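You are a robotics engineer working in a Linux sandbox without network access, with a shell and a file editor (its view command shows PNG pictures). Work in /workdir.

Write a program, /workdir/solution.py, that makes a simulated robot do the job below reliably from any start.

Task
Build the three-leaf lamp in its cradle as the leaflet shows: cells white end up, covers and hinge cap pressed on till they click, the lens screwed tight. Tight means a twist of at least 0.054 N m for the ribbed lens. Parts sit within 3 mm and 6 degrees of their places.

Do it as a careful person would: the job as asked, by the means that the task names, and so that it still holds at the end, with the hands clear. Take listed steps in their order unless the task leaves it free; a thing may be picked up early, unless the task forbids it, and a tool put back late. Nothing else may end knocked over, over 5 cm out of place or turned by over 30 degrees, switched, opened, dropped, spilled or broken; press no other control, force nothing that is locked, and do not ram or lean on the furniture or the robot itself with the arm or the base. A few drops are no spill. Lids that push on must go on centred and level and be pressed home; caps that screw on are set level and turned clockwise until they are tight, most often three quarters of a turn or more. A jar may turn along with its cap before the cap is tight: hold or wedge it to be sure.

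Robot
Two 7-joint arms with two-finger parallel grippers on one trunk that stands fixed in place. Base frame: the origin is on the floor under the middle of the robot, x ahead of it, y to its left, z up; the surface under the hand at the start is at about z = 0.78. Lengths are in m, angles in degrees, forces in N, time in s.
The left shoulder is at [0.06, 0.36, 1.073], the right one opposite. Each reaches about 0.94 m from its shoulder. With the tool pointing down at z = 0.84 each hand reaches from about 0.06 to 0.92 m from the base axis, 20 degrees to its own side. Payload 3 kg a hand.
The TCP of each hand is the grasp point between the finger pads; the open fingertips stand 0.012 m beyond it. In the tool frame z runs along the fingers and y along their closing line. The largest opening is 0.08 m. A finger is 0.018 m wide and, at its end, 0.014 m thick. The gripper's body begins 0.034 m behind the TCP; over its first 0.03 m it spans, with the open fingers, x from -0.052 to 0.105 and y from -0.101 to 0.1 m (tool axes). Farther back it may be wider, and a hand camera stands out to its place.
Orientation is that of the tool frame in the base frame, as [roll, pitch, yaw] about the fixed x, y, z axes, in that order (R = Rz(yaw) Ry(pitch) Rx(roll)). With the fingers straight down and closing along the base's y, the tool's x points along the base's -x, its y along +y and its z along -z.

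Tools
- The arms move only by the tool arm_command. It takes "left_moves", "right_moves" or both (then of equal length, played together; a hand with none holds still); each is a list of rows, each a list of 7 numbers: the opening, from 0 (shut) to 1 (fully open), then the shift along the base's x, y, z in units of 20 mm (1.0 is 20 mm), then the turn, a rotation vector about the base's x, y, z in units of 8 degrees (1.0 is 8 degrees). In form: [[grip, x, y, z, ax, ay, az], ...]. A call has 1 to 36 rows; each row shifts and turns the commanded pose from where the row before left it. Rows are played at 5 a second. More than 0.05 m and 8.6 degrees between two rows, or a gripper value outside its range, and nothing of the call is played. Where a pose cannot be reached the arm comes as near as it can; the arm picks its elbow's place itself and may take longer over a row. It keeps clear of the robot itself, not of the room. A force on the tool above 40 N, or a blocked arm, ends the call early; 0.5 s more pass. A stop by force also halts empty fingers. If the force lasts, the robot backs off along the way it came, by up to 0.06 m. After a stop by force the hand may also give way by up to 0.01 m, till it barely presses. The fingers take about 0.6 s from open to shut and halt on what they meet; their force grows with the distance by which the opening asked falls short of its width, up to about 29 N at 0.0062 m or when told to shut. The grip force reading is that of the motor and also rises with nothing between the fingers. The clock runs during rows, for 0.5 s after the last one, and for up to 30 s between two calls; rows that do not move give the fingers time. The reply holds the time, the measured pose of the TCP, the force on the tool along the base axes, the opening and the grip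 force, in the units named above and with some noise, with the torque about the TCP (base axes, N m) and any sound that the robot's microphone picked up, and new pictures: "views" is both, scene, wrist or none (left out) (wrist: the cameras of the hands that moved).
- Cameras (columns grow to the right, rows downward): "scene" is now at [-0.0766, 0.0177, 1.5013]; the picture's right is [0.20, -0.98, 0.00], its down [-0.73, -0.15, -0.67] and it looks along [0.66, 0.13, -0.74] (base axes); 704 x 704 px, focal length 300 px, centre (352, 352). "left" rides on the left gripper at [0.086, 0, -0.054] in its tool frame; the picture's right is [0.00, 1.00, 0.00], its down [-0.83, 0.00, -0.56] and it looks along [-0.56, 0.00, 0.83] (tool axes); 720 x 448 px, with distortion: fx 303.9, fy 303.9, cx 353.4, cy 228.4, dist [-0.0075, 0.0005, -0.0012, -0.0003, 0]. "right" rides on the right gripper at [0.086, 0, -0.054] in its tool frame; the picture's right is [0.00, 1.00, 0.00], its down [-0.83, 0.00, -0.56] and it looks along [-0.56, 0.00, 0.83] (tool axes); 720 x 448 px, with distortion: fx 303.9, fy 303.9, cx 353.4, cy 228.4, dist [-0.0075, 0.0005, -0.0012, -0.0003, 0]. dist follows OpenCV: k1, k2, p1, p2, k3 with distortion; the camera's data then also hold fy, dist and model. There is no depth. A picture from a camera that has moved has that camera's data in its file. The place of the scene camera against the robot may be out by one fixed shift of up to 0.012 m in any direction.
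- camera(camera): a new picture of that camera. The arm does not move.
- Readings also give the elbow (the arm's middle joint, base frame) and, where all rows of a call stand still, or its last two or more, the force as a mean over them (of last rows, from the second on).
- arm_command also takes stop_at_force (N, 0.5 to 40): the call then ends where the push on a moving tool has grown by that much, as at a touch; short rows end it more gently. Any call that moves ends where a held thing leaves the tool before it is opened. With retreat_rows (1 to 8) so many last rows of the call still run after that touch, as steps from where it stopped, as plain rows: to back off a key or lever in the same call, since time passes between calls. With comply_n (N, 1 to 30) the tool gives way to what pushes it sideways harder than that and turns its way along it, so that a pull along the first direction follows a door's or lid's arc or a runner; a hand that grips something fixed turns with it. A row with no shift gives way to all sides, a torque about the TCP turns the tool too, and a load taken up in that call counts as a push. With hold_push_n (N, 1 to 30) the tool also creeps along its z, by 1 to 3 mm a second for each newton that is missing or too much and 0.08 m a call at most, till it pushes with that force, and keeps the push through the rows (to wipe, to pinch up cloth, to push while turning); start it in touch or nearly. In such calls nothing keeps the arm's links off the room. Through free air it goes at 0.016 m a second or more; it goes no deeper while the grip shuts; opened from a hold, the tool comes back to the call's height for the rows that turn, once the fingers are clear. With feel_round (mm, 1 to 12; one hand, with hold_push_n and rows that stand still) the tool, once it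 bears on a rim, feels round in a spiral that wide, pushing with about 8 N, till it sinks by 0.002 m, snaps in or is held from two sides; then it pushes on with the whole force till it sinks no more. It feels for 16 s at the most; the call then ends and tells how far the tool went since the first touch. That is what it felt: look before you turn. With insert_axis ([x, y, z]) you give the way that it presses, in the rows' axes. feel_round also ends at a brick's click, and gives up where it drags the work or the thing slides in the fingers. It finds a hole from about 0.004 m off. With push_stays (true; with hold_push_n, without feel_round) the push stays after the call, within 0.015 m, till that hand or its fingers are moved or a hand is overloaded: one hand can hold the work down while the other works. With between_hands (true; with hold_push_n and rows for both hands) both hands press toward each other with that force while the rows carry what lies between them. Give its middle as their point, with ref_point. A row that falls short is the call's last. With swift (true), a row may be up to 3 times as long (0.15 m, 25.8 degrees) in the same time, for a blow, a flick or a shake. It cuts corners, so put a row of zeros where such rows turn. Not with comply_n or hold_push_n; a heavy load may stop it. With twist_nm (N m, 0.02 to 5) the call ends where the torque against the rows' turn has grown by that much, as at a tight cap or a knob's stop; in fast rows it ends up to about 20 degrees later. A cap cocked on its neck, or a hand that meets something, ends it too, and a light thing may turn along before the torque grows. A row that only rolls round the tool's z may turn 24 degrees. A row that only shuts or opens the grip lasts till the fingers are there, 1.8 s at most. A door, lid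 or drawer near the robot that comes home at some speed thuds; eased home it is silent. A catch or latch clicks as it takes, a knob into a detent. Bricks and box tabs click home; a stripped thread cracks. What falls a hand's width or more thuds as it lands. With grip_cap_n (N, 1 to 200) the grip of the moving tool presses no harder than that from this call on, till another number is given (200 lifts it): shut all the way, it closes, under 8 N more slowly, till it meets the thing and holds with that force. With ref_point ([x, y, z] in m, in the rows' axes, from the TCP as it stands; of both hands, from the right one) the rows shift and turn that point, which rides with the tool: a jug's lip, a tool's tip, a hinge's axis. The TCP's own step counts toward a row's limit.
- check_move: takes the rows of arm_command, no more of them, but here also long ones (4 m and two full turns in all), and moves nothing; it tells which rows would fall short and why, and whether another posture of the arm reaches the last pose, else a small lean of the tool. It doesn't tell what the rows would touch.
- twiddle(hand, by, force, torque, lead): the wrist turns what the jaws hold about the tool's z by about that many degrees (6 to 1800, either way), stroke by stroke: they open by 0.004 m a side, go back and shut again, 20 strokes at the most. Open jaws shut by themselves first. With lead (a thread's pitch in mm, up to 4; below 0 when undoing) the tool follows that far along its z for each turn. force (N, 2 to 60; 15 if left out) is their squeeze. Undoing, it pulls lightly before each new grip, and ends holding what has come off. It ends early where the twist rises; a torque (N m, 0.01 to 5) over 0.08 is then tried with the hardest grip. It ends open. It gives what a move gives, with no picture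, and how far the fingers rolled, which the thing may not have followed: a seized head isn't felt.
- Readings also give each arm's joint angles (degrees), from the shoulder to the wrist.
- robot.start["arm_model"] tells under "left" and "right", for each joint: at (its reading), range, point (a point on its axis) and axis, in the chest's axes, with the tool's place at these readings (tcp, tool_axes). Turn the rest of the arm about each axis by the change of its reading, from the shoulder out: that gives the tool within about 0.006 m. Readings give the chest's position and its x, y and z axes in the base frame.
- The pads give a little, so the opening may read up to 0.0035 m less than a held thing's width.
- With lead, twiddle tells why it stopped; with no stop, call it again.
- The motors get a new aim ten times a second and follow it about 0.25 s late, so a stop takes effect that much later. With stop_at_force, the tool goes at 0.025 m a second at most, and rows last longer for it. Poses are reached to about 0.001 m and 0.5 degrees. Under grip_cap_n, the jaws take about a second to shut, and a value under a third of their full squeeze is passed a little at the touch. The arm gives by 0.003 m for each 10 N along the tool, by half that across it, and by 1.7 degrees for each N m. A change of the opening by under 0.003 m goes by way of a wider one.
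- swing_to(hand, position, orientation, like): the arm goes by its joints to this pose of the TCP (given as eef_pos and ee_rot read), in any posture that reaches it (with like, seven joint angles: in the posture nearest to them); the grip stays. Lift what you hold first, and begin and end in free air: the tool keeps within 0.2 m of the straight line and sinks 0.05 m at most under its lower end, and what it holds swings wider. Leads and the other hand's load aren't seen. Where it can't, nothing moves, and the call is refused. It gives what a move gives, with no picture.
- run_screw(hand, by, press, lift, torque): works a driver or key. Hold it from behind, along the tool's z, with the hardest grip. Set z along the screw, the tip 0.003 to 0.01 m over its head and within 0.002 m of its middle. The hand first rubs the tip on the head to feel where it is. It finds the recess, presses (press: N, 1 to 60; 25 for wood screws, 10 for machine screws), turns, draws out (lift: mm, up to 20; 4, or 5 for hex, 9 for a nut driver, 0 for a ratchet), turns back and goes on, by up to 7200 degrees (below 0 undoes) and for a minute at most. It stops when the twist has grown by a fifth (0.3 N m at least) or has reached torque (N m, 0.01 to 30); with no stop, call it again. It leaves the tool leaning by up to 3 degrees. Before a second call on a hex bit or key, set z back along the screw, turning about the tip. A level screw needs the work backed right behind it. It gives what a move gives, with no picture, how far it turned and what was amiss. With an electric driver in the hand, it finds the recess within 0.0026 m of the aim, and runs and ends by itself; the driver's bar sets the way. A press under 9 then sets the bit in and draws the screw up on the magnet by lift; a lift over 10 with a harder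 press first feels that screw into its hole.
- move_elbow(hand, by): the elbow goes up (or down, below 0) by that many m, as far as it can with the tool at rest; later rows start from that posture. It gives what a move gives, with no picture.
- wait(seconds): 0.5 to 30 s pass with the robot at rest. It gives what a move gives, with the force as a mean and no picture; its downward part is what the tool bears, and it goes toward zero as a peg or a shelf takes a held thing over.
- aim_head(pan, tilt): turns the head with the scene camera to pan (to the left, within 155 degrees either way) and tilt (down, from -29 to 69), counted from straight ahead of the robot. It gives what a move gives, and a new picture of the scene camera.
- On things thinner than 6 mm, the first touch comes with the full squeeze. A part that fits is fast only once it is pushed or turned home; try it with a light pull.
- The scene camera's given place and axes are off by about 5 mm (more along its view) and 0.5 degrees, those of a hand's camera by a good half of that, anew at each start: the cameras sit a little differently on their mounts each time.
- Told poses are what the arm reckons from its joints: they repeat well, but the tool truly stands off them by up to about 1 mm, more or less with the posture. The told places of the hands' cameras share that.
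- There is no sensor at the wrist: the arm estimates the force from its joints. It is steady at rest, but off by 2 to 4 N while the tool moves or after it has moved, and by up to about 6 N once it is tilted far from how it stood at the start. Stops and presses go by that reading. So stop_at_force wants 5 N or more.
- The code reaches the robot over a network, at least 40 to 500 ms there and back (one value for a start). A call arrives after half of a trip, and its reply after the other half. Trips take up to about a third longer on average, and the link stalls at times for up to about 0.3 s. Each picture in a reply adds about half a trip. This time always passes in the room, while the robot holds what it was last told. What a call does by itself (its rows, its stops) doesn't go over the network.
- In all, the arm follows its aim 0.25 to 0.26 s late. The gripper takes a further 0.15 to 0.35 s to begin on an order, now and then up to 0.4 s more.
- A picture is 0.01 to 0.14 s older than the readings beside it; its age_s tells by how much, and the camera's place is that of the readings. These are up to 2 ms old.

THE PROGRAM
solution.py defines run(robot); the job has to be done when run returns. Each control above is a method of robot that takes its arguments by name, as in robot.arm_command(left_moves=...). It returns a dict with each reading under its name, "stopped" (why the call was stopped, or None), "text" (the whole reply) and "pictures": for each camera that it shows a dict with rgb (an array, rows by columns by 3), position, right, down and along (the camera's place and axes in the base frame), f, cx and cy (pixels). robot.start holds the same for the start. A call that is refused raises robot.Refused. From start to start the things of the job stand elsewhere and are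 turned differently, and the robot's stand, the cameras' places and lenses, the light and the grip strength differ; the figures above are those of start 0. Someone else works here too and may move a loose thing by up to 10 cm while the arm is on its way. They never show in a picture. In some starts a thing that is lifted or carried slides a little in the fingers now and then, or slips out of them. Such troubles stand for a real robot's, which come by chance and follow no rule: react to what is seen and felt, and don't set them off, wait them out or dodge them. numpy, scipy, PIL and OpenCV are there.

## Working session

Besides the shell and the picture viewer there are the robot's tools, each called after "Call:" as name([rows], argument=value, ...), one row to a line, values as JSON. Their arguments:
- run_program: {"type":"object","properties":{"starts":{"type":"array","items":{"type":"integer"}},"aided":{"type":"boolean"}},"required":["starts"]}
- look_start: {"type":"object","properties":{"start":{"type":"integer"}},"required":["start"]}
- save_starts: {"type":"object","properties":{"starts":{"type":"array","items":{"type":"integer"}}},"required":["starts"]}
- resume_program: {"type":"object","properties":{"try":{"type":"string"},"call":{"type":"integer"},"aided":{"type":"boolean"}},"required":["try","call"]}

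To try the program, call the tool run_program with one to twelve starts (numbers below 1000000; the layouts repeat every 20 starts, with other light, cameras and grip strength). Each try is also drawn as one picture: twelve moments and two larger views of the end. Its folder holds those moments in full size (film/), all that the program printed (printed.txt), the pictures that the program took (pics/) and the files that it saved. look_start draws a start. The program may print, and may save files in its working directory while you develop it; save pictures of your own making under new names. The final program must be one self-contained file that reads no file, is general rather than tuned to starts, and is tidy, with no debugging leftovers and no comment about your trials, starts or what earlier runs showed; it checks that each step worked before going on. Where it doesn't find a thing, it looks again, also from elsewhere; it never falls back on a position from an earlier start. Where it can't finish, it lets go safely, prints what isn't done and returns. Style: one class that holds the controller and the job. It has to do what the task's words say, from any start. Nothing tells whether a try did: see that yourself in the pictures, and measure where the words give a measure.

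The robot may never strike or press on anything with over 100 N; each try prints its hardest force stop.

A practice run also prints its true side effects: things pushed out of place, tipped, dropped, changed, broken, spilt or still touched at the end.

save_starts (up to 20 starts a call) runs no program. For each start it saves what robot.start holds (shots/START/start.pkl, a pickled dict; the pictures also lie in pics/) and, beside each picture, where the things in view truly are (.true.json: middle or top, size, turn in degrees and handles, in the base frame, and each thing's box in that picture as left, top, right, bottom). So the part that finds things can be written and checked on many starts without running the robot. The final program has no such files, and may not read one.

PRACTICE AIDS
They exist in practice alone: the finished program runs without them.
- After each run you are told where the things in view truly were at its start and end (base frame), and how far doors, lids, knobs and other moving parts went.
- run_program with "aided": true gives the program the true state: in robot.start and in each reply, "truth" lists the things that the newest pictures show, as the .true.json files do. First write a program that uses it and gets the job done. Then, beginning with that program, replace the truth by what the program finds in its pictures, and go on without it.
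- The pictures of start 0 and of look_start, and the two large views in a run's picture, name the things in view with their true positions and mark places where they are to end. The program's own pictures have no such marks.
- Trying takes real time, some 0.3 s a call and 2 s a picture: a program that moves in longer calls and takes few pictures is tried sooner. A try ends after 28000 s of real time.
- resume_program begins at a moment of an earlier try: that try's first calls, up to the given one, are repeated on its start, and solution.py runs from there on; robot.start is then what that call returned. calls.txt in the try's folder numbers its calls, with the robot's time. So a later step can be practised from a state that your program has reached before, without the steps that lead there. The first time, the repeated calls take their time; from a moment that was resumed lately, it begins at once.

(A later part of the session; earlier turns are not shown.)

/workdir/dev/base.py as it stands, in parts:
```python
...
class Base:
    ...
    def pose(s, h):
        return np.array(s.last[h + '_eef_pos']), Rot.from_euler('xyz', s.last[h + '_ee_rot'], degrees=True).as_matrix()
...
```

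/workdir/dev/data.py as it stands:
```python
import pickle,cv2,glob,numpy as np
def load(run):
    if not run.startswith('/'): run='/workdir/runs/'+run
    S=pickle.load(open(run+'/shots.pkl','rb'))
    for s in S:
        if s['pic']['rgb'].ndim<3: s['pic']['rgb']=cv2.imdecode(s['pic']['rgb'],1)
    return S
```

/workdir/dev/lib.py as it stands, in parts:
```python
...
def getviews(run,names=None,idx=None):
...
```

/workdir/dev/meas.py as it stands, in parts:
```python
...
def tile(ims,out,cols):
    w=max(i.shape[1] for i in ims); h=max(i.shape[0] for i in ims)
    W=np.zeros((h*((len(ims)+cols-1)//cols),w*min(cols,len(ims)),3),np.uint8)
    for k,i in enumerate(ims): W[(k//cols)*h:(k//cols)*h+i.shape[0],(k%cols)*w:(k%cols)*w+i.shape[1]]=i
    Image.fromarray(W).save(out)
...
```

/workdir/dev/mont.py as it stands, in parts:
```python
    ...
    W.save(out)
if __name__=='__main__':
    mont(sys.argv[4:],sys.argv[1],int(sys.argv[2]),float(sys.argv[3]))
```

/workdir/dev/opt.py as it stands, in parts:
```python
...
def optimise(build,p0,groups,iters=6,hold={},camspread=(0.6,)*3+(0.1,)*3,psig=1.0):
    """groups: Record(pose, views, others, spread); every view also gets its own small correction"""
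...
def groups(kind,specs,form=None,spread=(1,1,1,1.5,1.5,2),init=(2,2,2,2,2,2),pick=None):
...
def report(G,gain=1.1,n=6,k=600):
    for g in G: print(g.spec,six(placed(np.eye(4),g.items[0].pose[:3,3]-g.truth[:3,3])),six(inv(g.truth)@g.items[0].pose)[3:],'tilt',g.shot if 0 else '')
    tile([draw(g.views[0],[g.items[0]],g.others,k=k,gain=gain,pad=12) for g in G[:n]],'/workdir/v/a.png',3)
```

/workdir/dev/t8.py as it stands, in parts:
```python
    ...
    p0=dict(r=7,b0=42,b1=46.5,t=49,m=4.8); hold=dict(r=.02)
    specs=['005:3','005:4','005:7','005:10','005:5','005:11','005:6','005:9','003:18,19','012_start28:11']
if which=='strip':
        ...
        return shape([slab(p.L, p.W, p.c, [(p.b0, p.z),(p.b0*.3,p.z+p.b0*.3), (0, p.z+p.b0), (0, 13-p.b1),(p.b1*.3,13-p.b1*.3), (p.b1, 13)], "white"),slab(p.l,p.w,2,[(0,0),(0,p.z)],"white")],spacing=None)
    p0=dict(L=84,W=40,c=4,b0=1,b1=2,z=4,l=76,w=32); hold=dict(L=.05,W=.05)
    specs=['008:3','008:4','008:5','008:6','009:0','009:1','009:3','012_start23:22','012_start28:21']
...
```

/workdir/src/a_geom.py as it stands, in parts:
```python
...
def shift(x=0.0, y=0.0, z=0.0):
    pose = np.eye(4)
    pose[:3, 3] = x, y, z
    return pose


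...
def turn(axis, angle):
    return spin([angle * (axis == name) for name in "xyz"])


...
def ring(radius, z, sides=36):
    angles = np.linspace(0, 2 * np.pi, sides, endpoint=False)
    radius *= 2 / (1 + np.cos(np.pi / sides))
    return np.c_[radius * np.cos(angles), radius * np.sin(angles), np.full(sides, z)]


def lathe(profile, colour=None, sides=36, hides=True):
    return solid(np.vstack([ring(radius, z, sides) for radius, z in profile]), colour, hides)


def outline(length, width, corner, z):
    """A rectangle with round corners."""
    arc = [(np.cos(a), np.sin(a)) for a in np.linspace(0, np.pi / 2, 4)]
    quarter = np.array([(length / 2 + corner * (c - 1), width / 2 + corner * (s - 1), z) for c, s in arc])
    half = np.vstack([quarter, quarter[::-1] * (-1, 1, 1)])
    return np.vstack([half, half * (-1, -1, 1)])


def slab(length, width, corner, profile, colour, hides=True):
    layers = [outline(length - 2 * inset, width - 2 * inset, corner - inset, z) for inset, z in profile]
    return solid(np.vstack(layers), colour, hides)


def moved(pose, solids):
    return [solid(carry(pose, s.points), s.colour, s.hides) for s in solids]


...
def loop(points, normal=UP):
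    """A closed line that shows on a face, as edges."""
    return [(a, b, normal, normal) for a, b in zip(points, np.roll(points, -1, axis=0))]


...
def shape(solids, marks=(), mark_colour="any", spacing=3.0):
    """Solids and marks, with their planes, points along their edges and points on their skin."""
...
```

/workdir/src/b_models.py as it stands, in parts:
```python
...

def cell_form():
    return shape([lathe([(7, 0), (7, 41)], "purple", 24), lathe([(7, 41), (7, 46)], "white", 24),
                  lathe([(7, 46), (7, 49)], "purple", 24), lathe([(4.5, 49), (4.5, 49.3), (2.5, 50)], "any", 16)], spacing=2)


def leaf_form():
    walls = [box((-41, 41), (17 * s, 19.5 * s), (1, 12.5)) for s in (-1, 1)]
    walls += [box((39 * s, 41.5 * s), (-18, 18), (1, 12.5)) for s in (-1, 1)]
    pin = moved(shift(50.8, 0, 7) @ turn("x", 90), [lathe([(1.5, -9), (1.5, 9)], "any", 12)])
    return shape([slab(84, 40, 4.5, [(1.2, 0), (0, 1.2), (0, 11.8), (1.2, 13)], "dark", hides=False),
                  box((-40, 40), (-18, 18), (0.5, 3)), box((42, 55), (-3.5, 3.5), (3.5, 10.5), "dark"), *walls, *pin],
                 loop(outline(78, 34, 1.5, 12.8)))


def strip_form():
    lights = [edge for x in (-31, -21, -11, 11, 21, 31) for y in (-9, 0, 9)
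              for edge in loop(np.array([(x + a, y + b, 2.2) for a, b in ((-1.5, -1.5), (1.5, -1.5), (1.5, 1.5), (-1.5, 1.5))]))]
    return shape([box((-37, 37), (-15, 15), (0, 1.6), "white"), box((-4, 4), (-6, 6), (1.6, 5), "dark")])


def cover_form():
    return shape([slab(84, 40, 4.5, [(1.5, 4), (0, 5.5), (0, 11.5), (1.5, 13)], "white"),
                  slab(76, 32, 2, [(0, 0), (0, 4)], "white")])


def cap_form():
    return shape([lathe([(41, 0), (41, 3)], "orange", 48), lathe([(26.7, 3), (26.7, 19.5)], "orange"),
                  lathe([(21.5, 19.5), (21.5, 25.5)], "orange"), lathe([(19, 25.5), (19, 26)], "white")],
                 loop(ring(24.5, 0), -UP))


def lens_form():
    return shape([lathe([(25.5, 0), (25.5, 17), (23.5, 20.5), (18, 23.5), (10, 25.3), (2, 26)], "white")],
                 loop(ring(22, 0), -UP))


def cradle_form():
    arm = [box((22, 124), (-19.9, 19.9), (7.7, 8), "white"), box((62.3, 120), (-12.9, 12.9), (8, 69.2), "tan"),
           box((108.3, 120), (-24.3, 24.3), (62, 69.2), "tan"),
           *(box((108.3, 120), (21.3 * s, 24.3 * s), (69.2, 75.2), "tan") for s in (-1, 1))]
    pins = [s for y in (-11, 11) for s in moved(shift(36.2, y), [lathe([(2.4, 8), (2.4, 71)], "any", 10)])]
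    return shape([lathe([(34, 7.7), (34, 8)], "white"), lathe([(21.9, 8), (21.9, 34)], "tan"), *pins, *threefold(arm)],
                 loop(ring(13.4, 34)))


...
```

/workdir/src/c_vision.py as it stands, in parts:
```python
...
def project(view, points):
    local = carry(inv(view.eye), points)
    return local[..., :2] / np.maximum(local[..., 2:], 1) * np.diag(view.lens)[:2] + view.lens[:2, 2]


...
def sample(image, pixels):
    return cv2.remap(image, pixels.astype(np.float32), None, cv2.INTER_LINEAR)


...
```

View /workdir/v/cover.png

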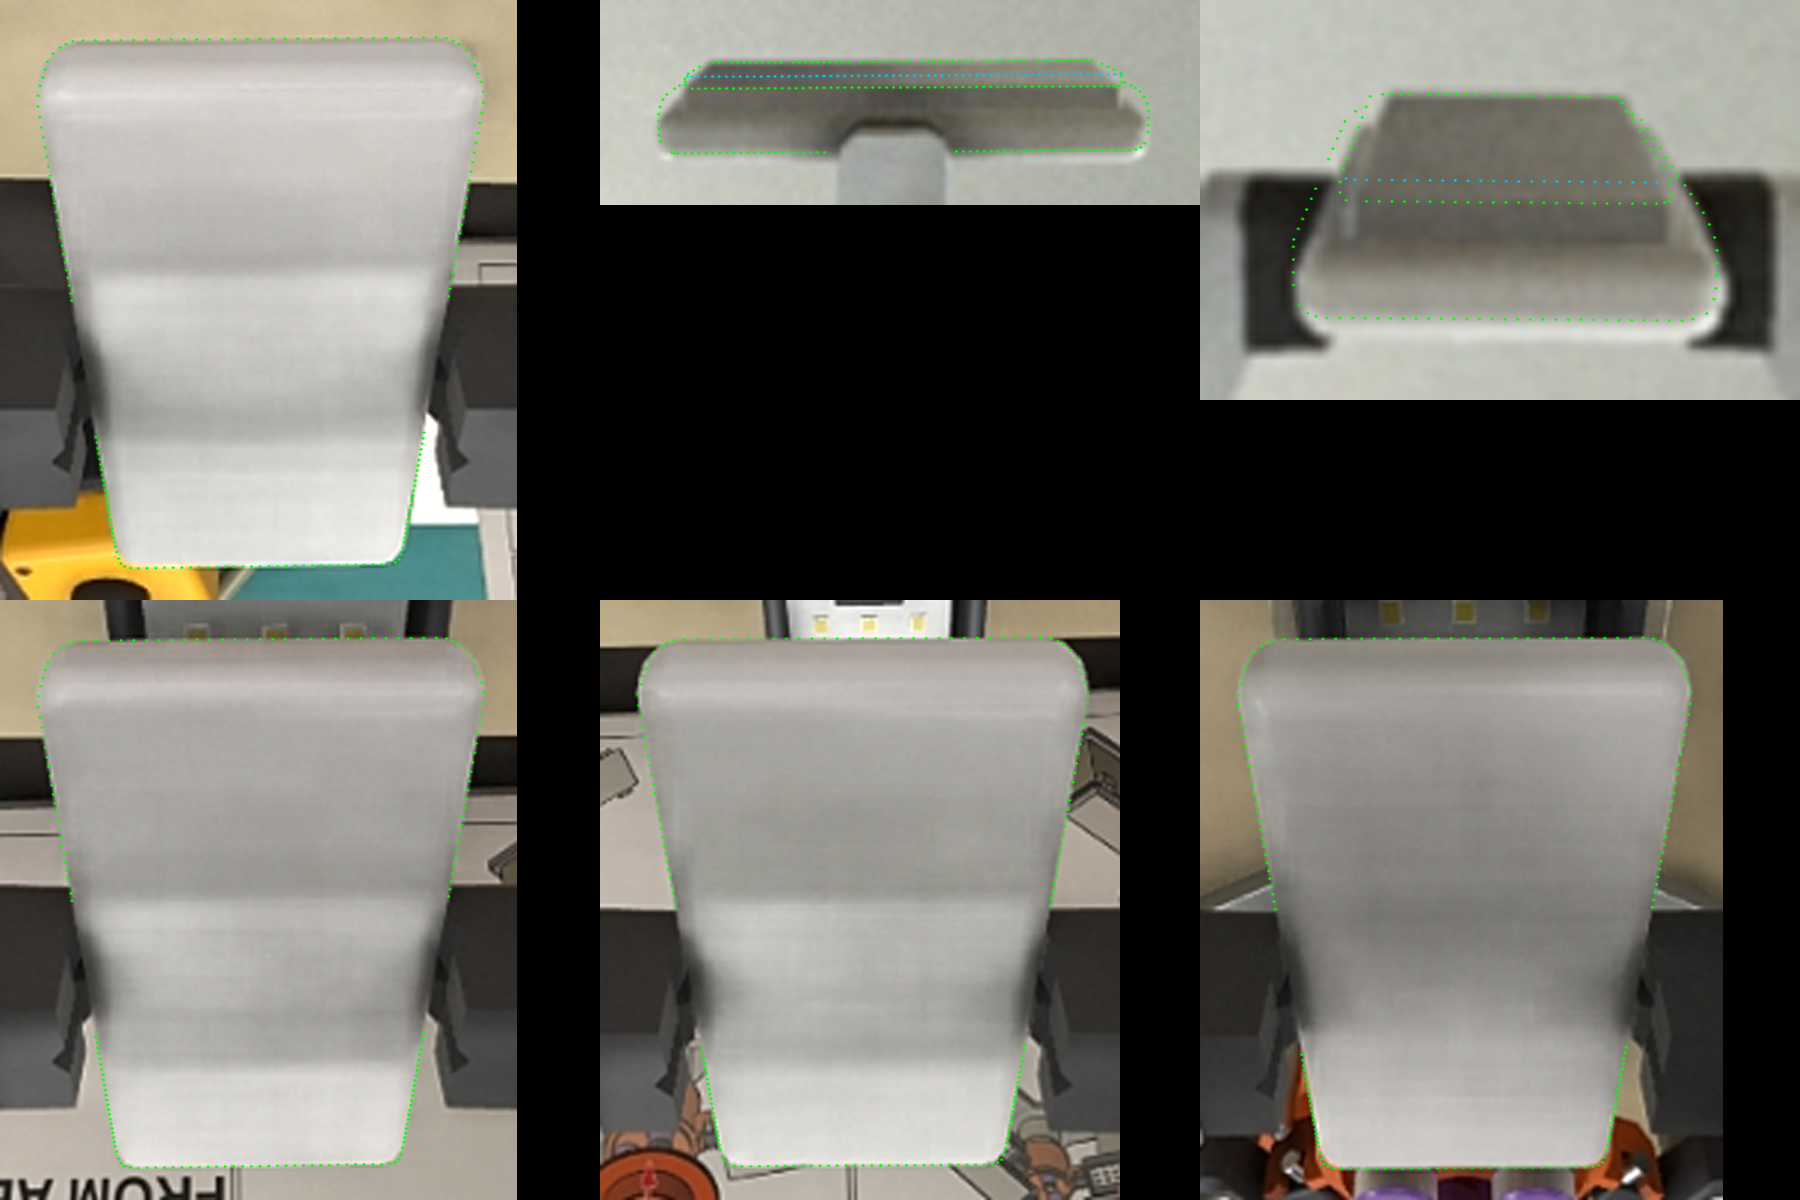

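View /workdir/v/leaf.png

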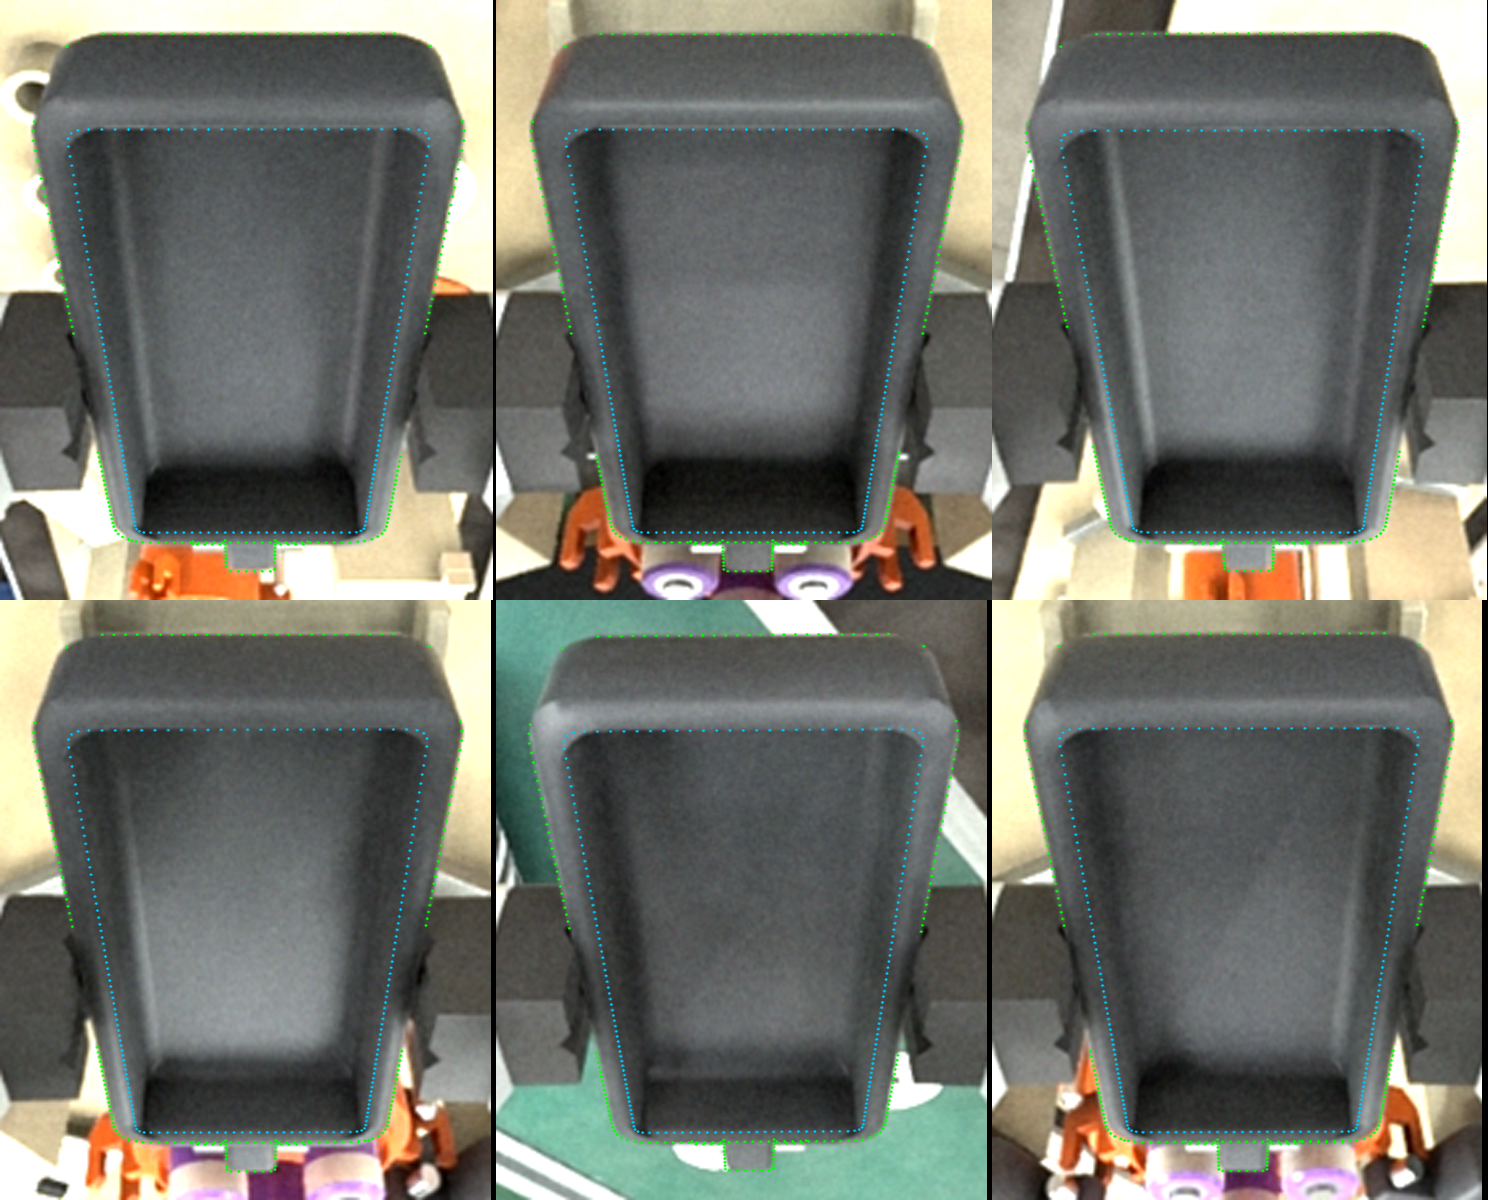

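```bash
cd /workdir/dev; sed -i "s/p0=dict(L=84,W=40,c=4,b0=1,b1=2,z=4,l=76,w=32); hold=dict(L=.05,W=.05)/p0=dict(L=84,W=40,c=3.5,b0=1,b1=2,z=4,l=76,w=32); hold=dict(L=.05,W=.05,z=.05)/" t8.py; python t8.py cover; python - <<'E'
from PIL import Image
ims=[Image.open(f'/workdir/v/{k}.png') for k in ('cover','cell','cap','lens')]
W=Image.new('RGB',(1800,1200))
for i,im in enumerate(ims):
    im.thumbnail((900,600)); W.paste(im,((i%2)*900,(i//2)*600))
W.save('/workdir/v/b.png')
E
```

```text
med|r| 0.12 support 0.71 L=84.01(0.05) W=40.01(0.05) c=3.01(0.23) b0=1.99(0.41) b1=2.47(0.31) z=4.00(0.05) l=75.71(0.81) w=31.90(0.61)
008:3 [1.51 1.9  0.08 0.   0.   0.  ] [ 0.9   0.03 -0.05] tilt 
008:4 [ 0.76 -2.07  0.36  0.    0.    0.  ] [ 3.88 -0.15 -0.02] tilt 
008:5 [-0.62 -0.73 -0.44  0.    0.    0.  ] [ 0.84 -1.65 -0.61] tilt 
008:6 [0.45 1.34 0.57 0.   0.   0.  ] [1.21 0.09 0.59] tilt 
009:0 [-0.07  1.16  0.43  0.    0.    0.  ] [ 0.2  -1.17 -0.01] tilt 
009:1 [ 0.37  2.53 -0.22  0.    0.    0.  ] [ 0.33 -1.34 -0.2 ] tilt 
009:3 [ 0.64  2.28 -0.23  0.    0.    0.  ] [ 0.25 -0.03  0.4 ] tilt 
012_start23:22 [ 0.98 -0.19  1.14  0.    0.    0.  ] [ 0.46 -0.68 -0.71] tilt 
012_start28:21 [-0.3  -0.56  0.51  0.    0.    0.  ] [-0.04  0.21 -0.84] tilt 
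```

View /workdir/v/b.png

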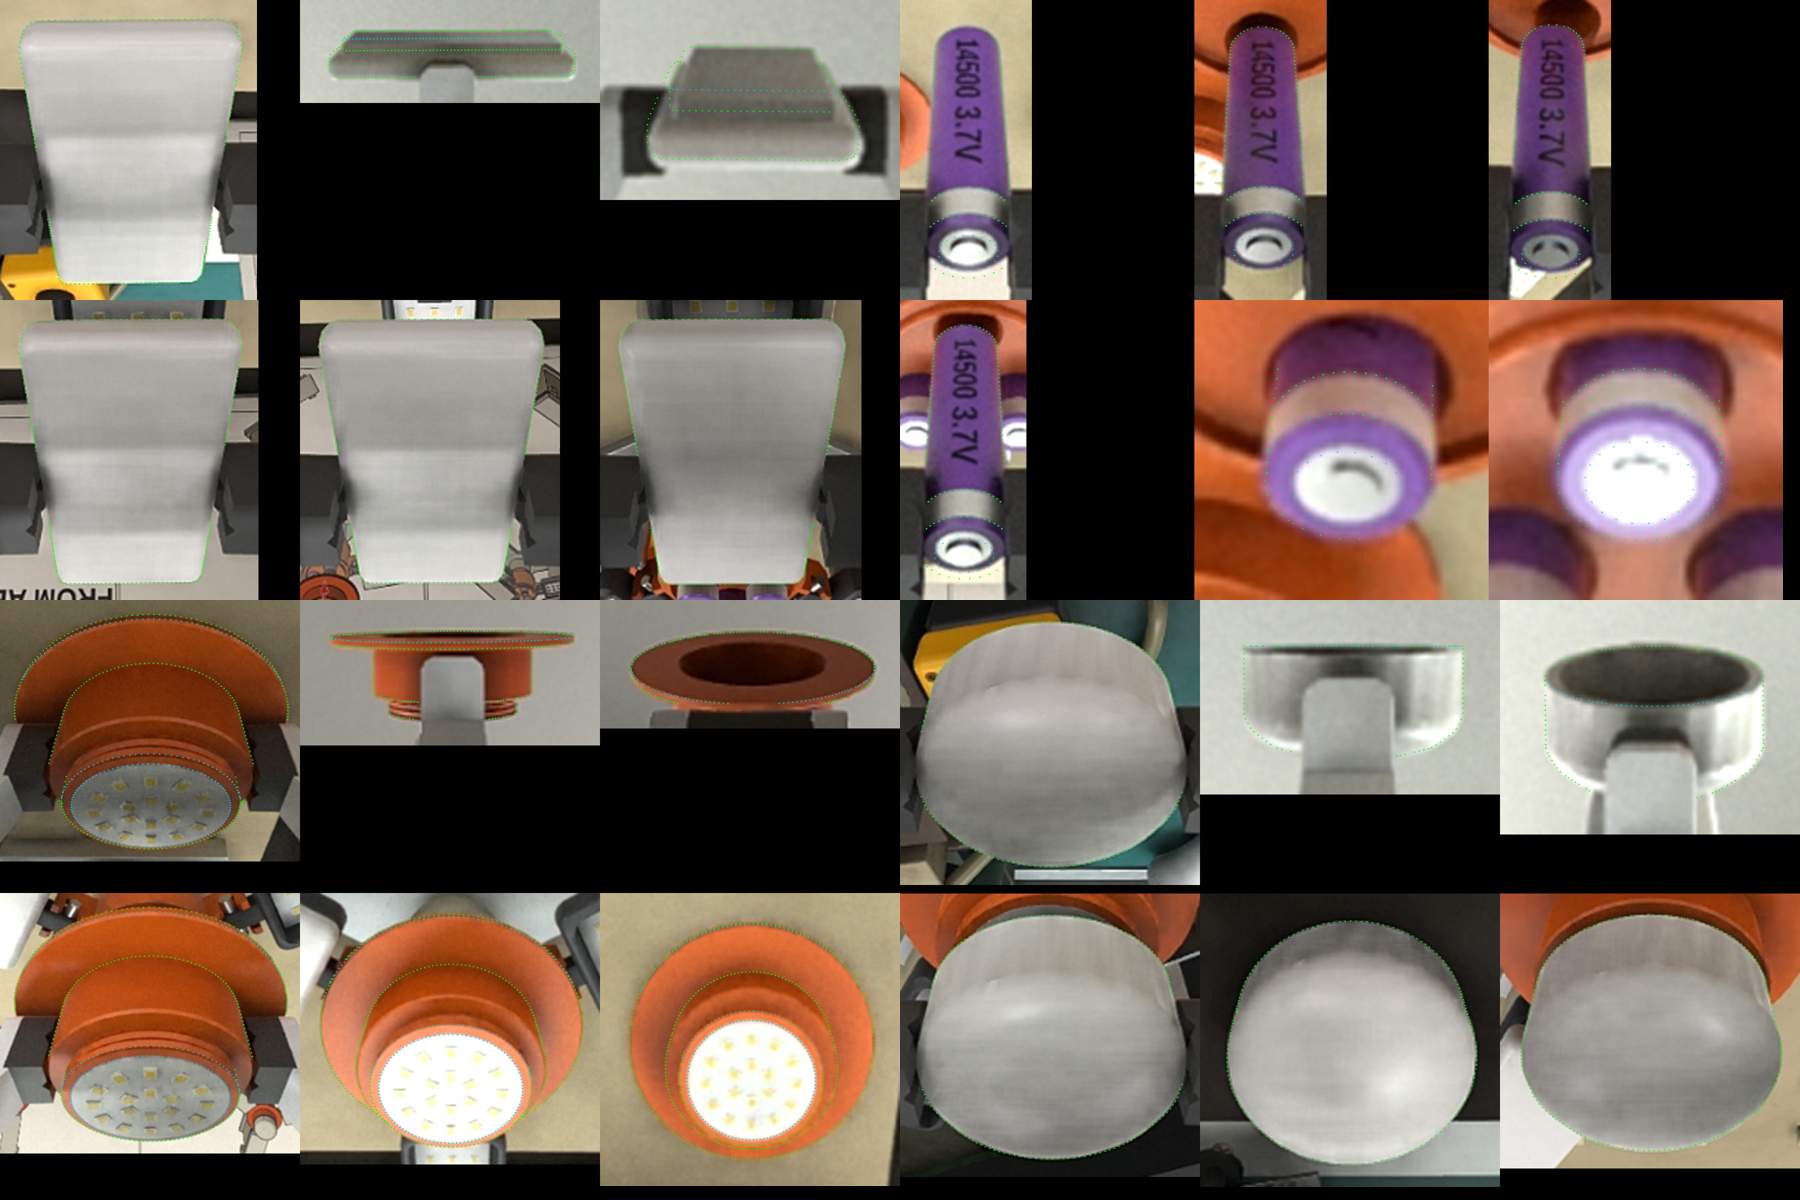

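```bash
cd /workdir/dev; cat > t9.py <<'E'
from opt import *
def build(p): return shape([lathe([(p.r-.3,0),(p.r,.4), (p.r, p.b0)], "purple", 24), lathe([(p.r, p.b0), (p.r, p.b1)], "white", 24),
              lathe([(p.r, p.b1), (p.r, p.t-.4),(p.r-.4,p.t)], "purple", 24)],loop(ring(p.m,p.t,20)),spacing=None)
p0=dict(r=7,b0=40.5,b1=46,t=48.3,m=4.6); hold=dict(r=.02)
specs=['005:3','005:4','005:7','005:10','005:5','005:11','005:6','005:9','003:18,19','012_start28:11']
G=groups('cell',specs,build(Record(**p0)),init=(1,1,.6,1,1,1),spread=(1,1,.5,1,1,1))
optimise(build,p0,G,7,hold=hold,camspread=(.3,)*3+(.05,)*3,psig=1.0)
report(G,1.1,6,500)
E
python t9.py
```

```text
med|r| 0.17 support 0.66 r=7.00(0.02) b0=41.81(0.20) b1=46.65(0.21) t=47.93(0.18) m=4.60(0.05)
005:3 [ 0.81 -0.49  0.65  0.    0.    0.  ] [-1.25 -0.48  0.01] tilt 
005:4 [0.49 0.4  0.9  0.   0.   0.  ] [-1.9  -0.78 -0.  ] tilt 
005:7 [ 0.72 -0.15  1.04  0.    0.    0.  ] [-2.34  0.22  0.01] tilt 
005:10 [ 2.5  -0.42  0.19  0.    0.    0.  ] [ 4.95 -0.24 -0.  ] tilt 
005:5 [-0.91 -1.12  0.75  0.    0.    0.  ] [-4.91  1.09  0.03] tilt 
005:11 [1.27 0.03 0.31 0.   0.   0.  ] [-0.51  0.06  0.02] tilt 
005:6 [0.37 0.83 0.57 0.   0.   0.  ] [-1.54  0.3   0.03] tilt 
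005:9 [1.16 0.12 1.19 0.   0.   0.  ] [-1.05  0.07 -0.01] tilt 
003:18,19 [-0.5   0.35  1.07  0.    0.    0.  ] [-0.78  0.43 -0.01] tilt 
012_start28:11 [12.86 -8.51  5.02  0.    0.    0.  ] [16.75 32.19  0.17] tilt 
```

View /workdir/v/a.png

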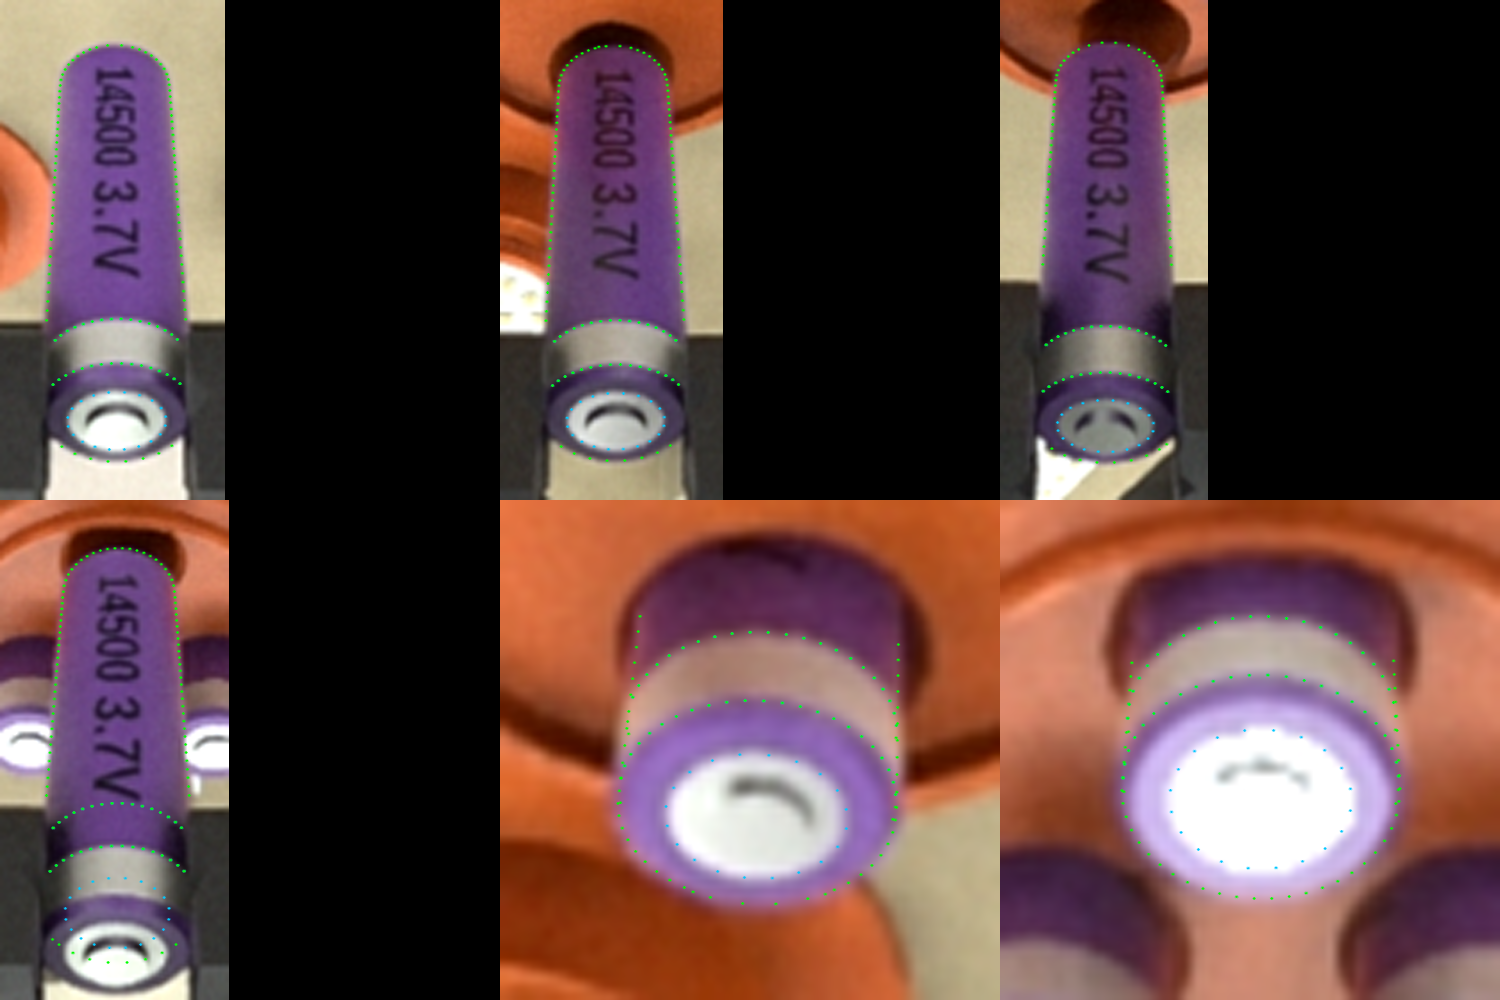

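```bash
cd /workdir; python - <<'E'
s=open('src/b_models.py').read()
a=s.index('def cell_form'); b=s.index('def cradle_form')
s=s[:a]+'''def cell_form():
    return shape([lathe([(6.7, 0), (7, 0.4), (7, 42.2)], "purple", 24), lathe([(7, 42.2), (7, 47)], "white", 24),
                  lathe([(7, 47), (7, 48), (6.6, 48.4)], "purple", 24)], loop(ring(4.6, 48.4, 20)), spacing=2)


def leaf_form():
    walls = [box((-41, 41), (17.5 * s, 19.5 * s), (1, 12.5)) for s in (-1, 1)]
    walls += [box((39.5 * s, 41.5 * s), (-18, 18), (1, 12.5)) for s in (-1, 1)]
    pin = moved(shift(50.8, 0, 7.5) @ turn("x", 90), [lathe([(1.5, -9.1), (1.5, 9.1)], "any", 12)])
    body = slab(84, 40, 4.5, [(2.7, 0), (0.8, 0.8), (0, 2.7), (0, 12.3), (0.7, 13)], "dark", hides=False)
    return shape([body, box((-40, 40), (-18, 18), (0.5, 3)), box((41.9, 54.6), (-3.8, 3.8), (4.3, 11.4), "dark"), *walls, *pin],
                 loop(outline(77.4, 33.4, 2, 12.8)))


def strip_form():
    return shape([box((-37, 37), (-15, 15), (0, 1.6), "white"), box((-4, 4), (-6, 6), (1.6, 5.2), "dark")])


def cover_form():
    return shape([slab(84, 40, 3.2, [(1.7, 4), (0.5, 4.5), (0, 5.7), (0, 10.5), (0.75, 12.25), (2.5, 13)], "white"),
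                  box((-38, 38), (-16, 16), (0, 4), "white")])


def cap_form():
    return shape([lathe([(41, 0), (41, 2)], "orange", 48), lathe([(26.9, 2), (26.9, 18), (26, 19)], "orange"),
                  lathe([(22.1, 19), (22.1, 25.6)], "orange"), lathe([(19.6, 25.6), (19.6, 26.3)], "white")],
                 loop(ring(24.5, 0), -UP))


def lens_form():
    return shape([lathe([(25.5, 0), (25.5, 16.3), (23.8, 19.6), (19, 23.3), (11, 25.4), (3, 26)], "white")],
                 loop(ring(22.5, 0), -UP))


'''+s[b:]
open('src/b_models.py','w').write(s)
E
cd dev; cat > t10.py <<'E'
from lib import *
import json
for n in range(20):
    T=json.load(open(glob.glob(f'/workdir/shots/{n}/pics/*scene.true.json')[0]))
    T=T if isinstance(T,list) else T.get('things',T)
    if n==0: print([t['name'] for t in T])
    l=[t for t in T if 'leaflet' in t['name']]
    print(n,[(t['centre'],t['size'],t.get('yaw'),t.get('tilt')) for t in l])
ims=[]
pal=np.array([[0,0,0],[255,110,0],[170,0,255],[255,255,255],[0,120,255],[90,80,30]])
for run in ['012_start23','012_start28']:
  for v in getviews(run,names=['survey']):
    if v.i in (1,16,15):
        ims+= [np.clip(v.rgb*1.2,0,255).astype(np.uint8), np.clip(np.tensordot(v.colours,pal,(0,0)),0,255).astype(np.uint8)]
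tile(ims[:8],'/workdir/v/a.png',2)
E
python t10.py
```

```text
['orange hub', 'purple cell', 'grey leaf', 'light strip', 'purple cell', 'grey leaf', 'light strip', 'purple cell', 'grey leaf', 'light strip', 'opal cover', 'opal cover', 'opal cover', 'orange hinge cap', 'ribbed lens', 'press ram']
0 []
1 []
2 []
3 []
4 []
5 []
6 []
7 [([0.807, 0.023, 0.913], [0.42, 0.193, 0.265], -90.0, 0)]
8 []
9 []
10 []
11 [([0.757, 0.062, 0.913], [0.42, 0.193, 0.265], -90.0, 0)]
12 []
13 []
14 []
15 []
16 []
17 []
18 []
19 []
```

View /workdir/v/a.png

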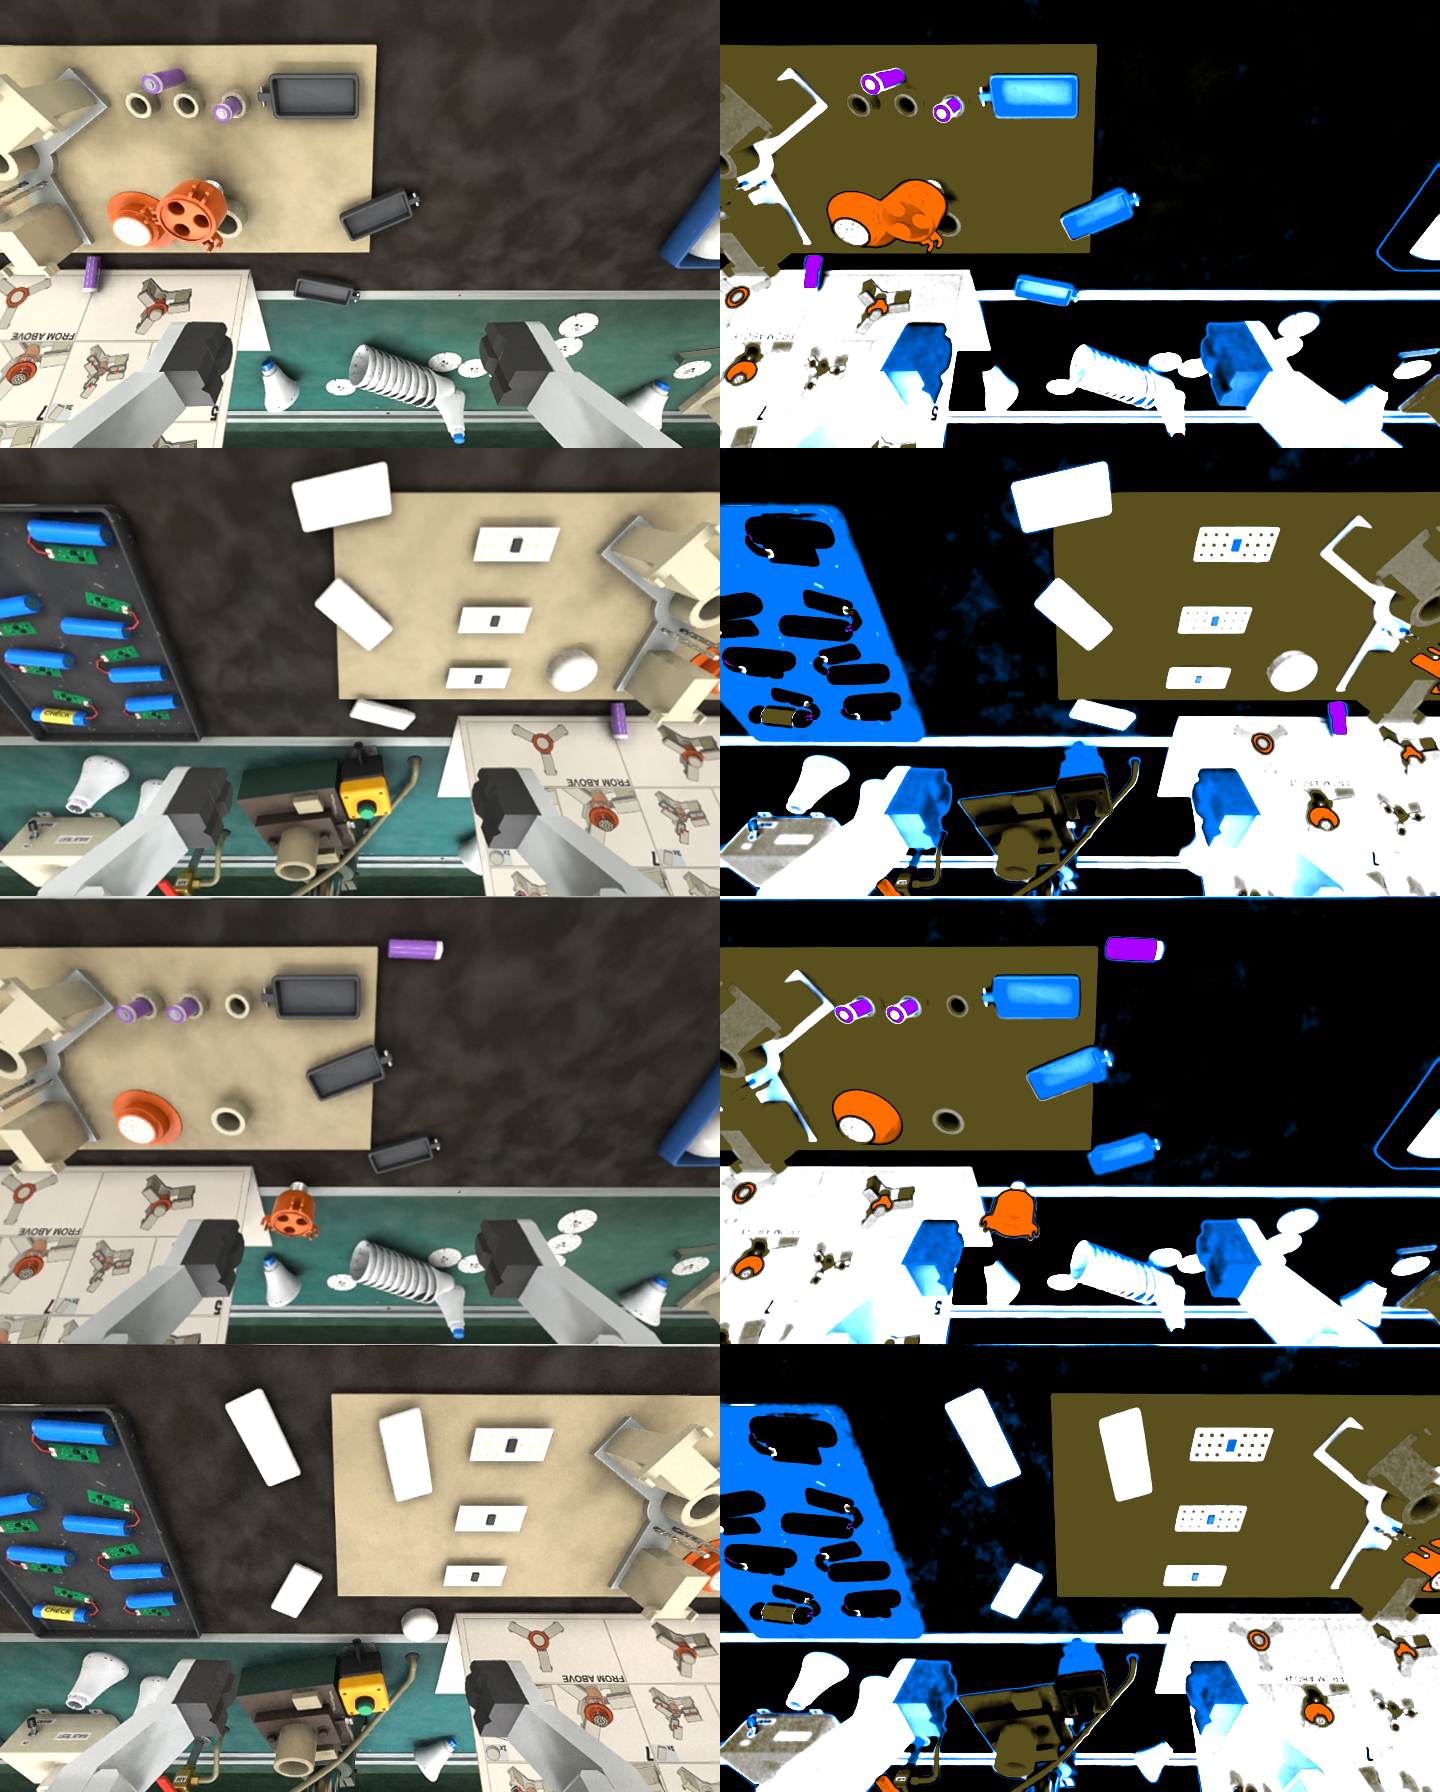

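```bash
cd /workdir/dev; cat > t11.py <<'E'
from lib import *
def rectv(v,S,z,xr,yr,res=1.0,grid=50,gain=1.2):
    ys=np.arange(yr[1],yr[0],-res); xs=np.arange(xr[1],xr[0],-res)
    Y,X=np.meshgrid(ys,xs); P=np.stack([X+S[0],Y+S[1],np.full_like(X,z)],-1)
    im=np.clip(sample(v.rgb,project(v,P))*gain,0,255).astype(np.uint8)
    for g in np.arange(np.ceil(xr[0]/grid),xr[1]/grid)*grid:
        r=int((xr[1]-g)/res); im[r:r+1,::4]=(0,255,255); cv2.putText(im,'%d'%g,(0,r-2),0,.4,(255,255,0),1)
    for g in np.arange(np.ceil(yr[0]/grid),yr[1]/grid)*grid:
        c=int((yr[1]-g)/res); im[::4,c:c+1]=(0,255,255); cv2.putText(im,'%d'%g,(c+1,12),0,.4,(255,255,0),1)
    return im
if __name__=='__main__':
    V=getviews('012_start28',names=['survey']); S=V[0].cradle.pose[:3,3]
    a=rectv(V[0],S,787.6,(-160,420),(-40,800),1.0); b=rectv(V[2],S,787.6,(-160,420),(-800,40),1.0)
    tile([a,b],'/workdir/v/a.png',2)
E
python t11.py
```

```text
(no output)
```

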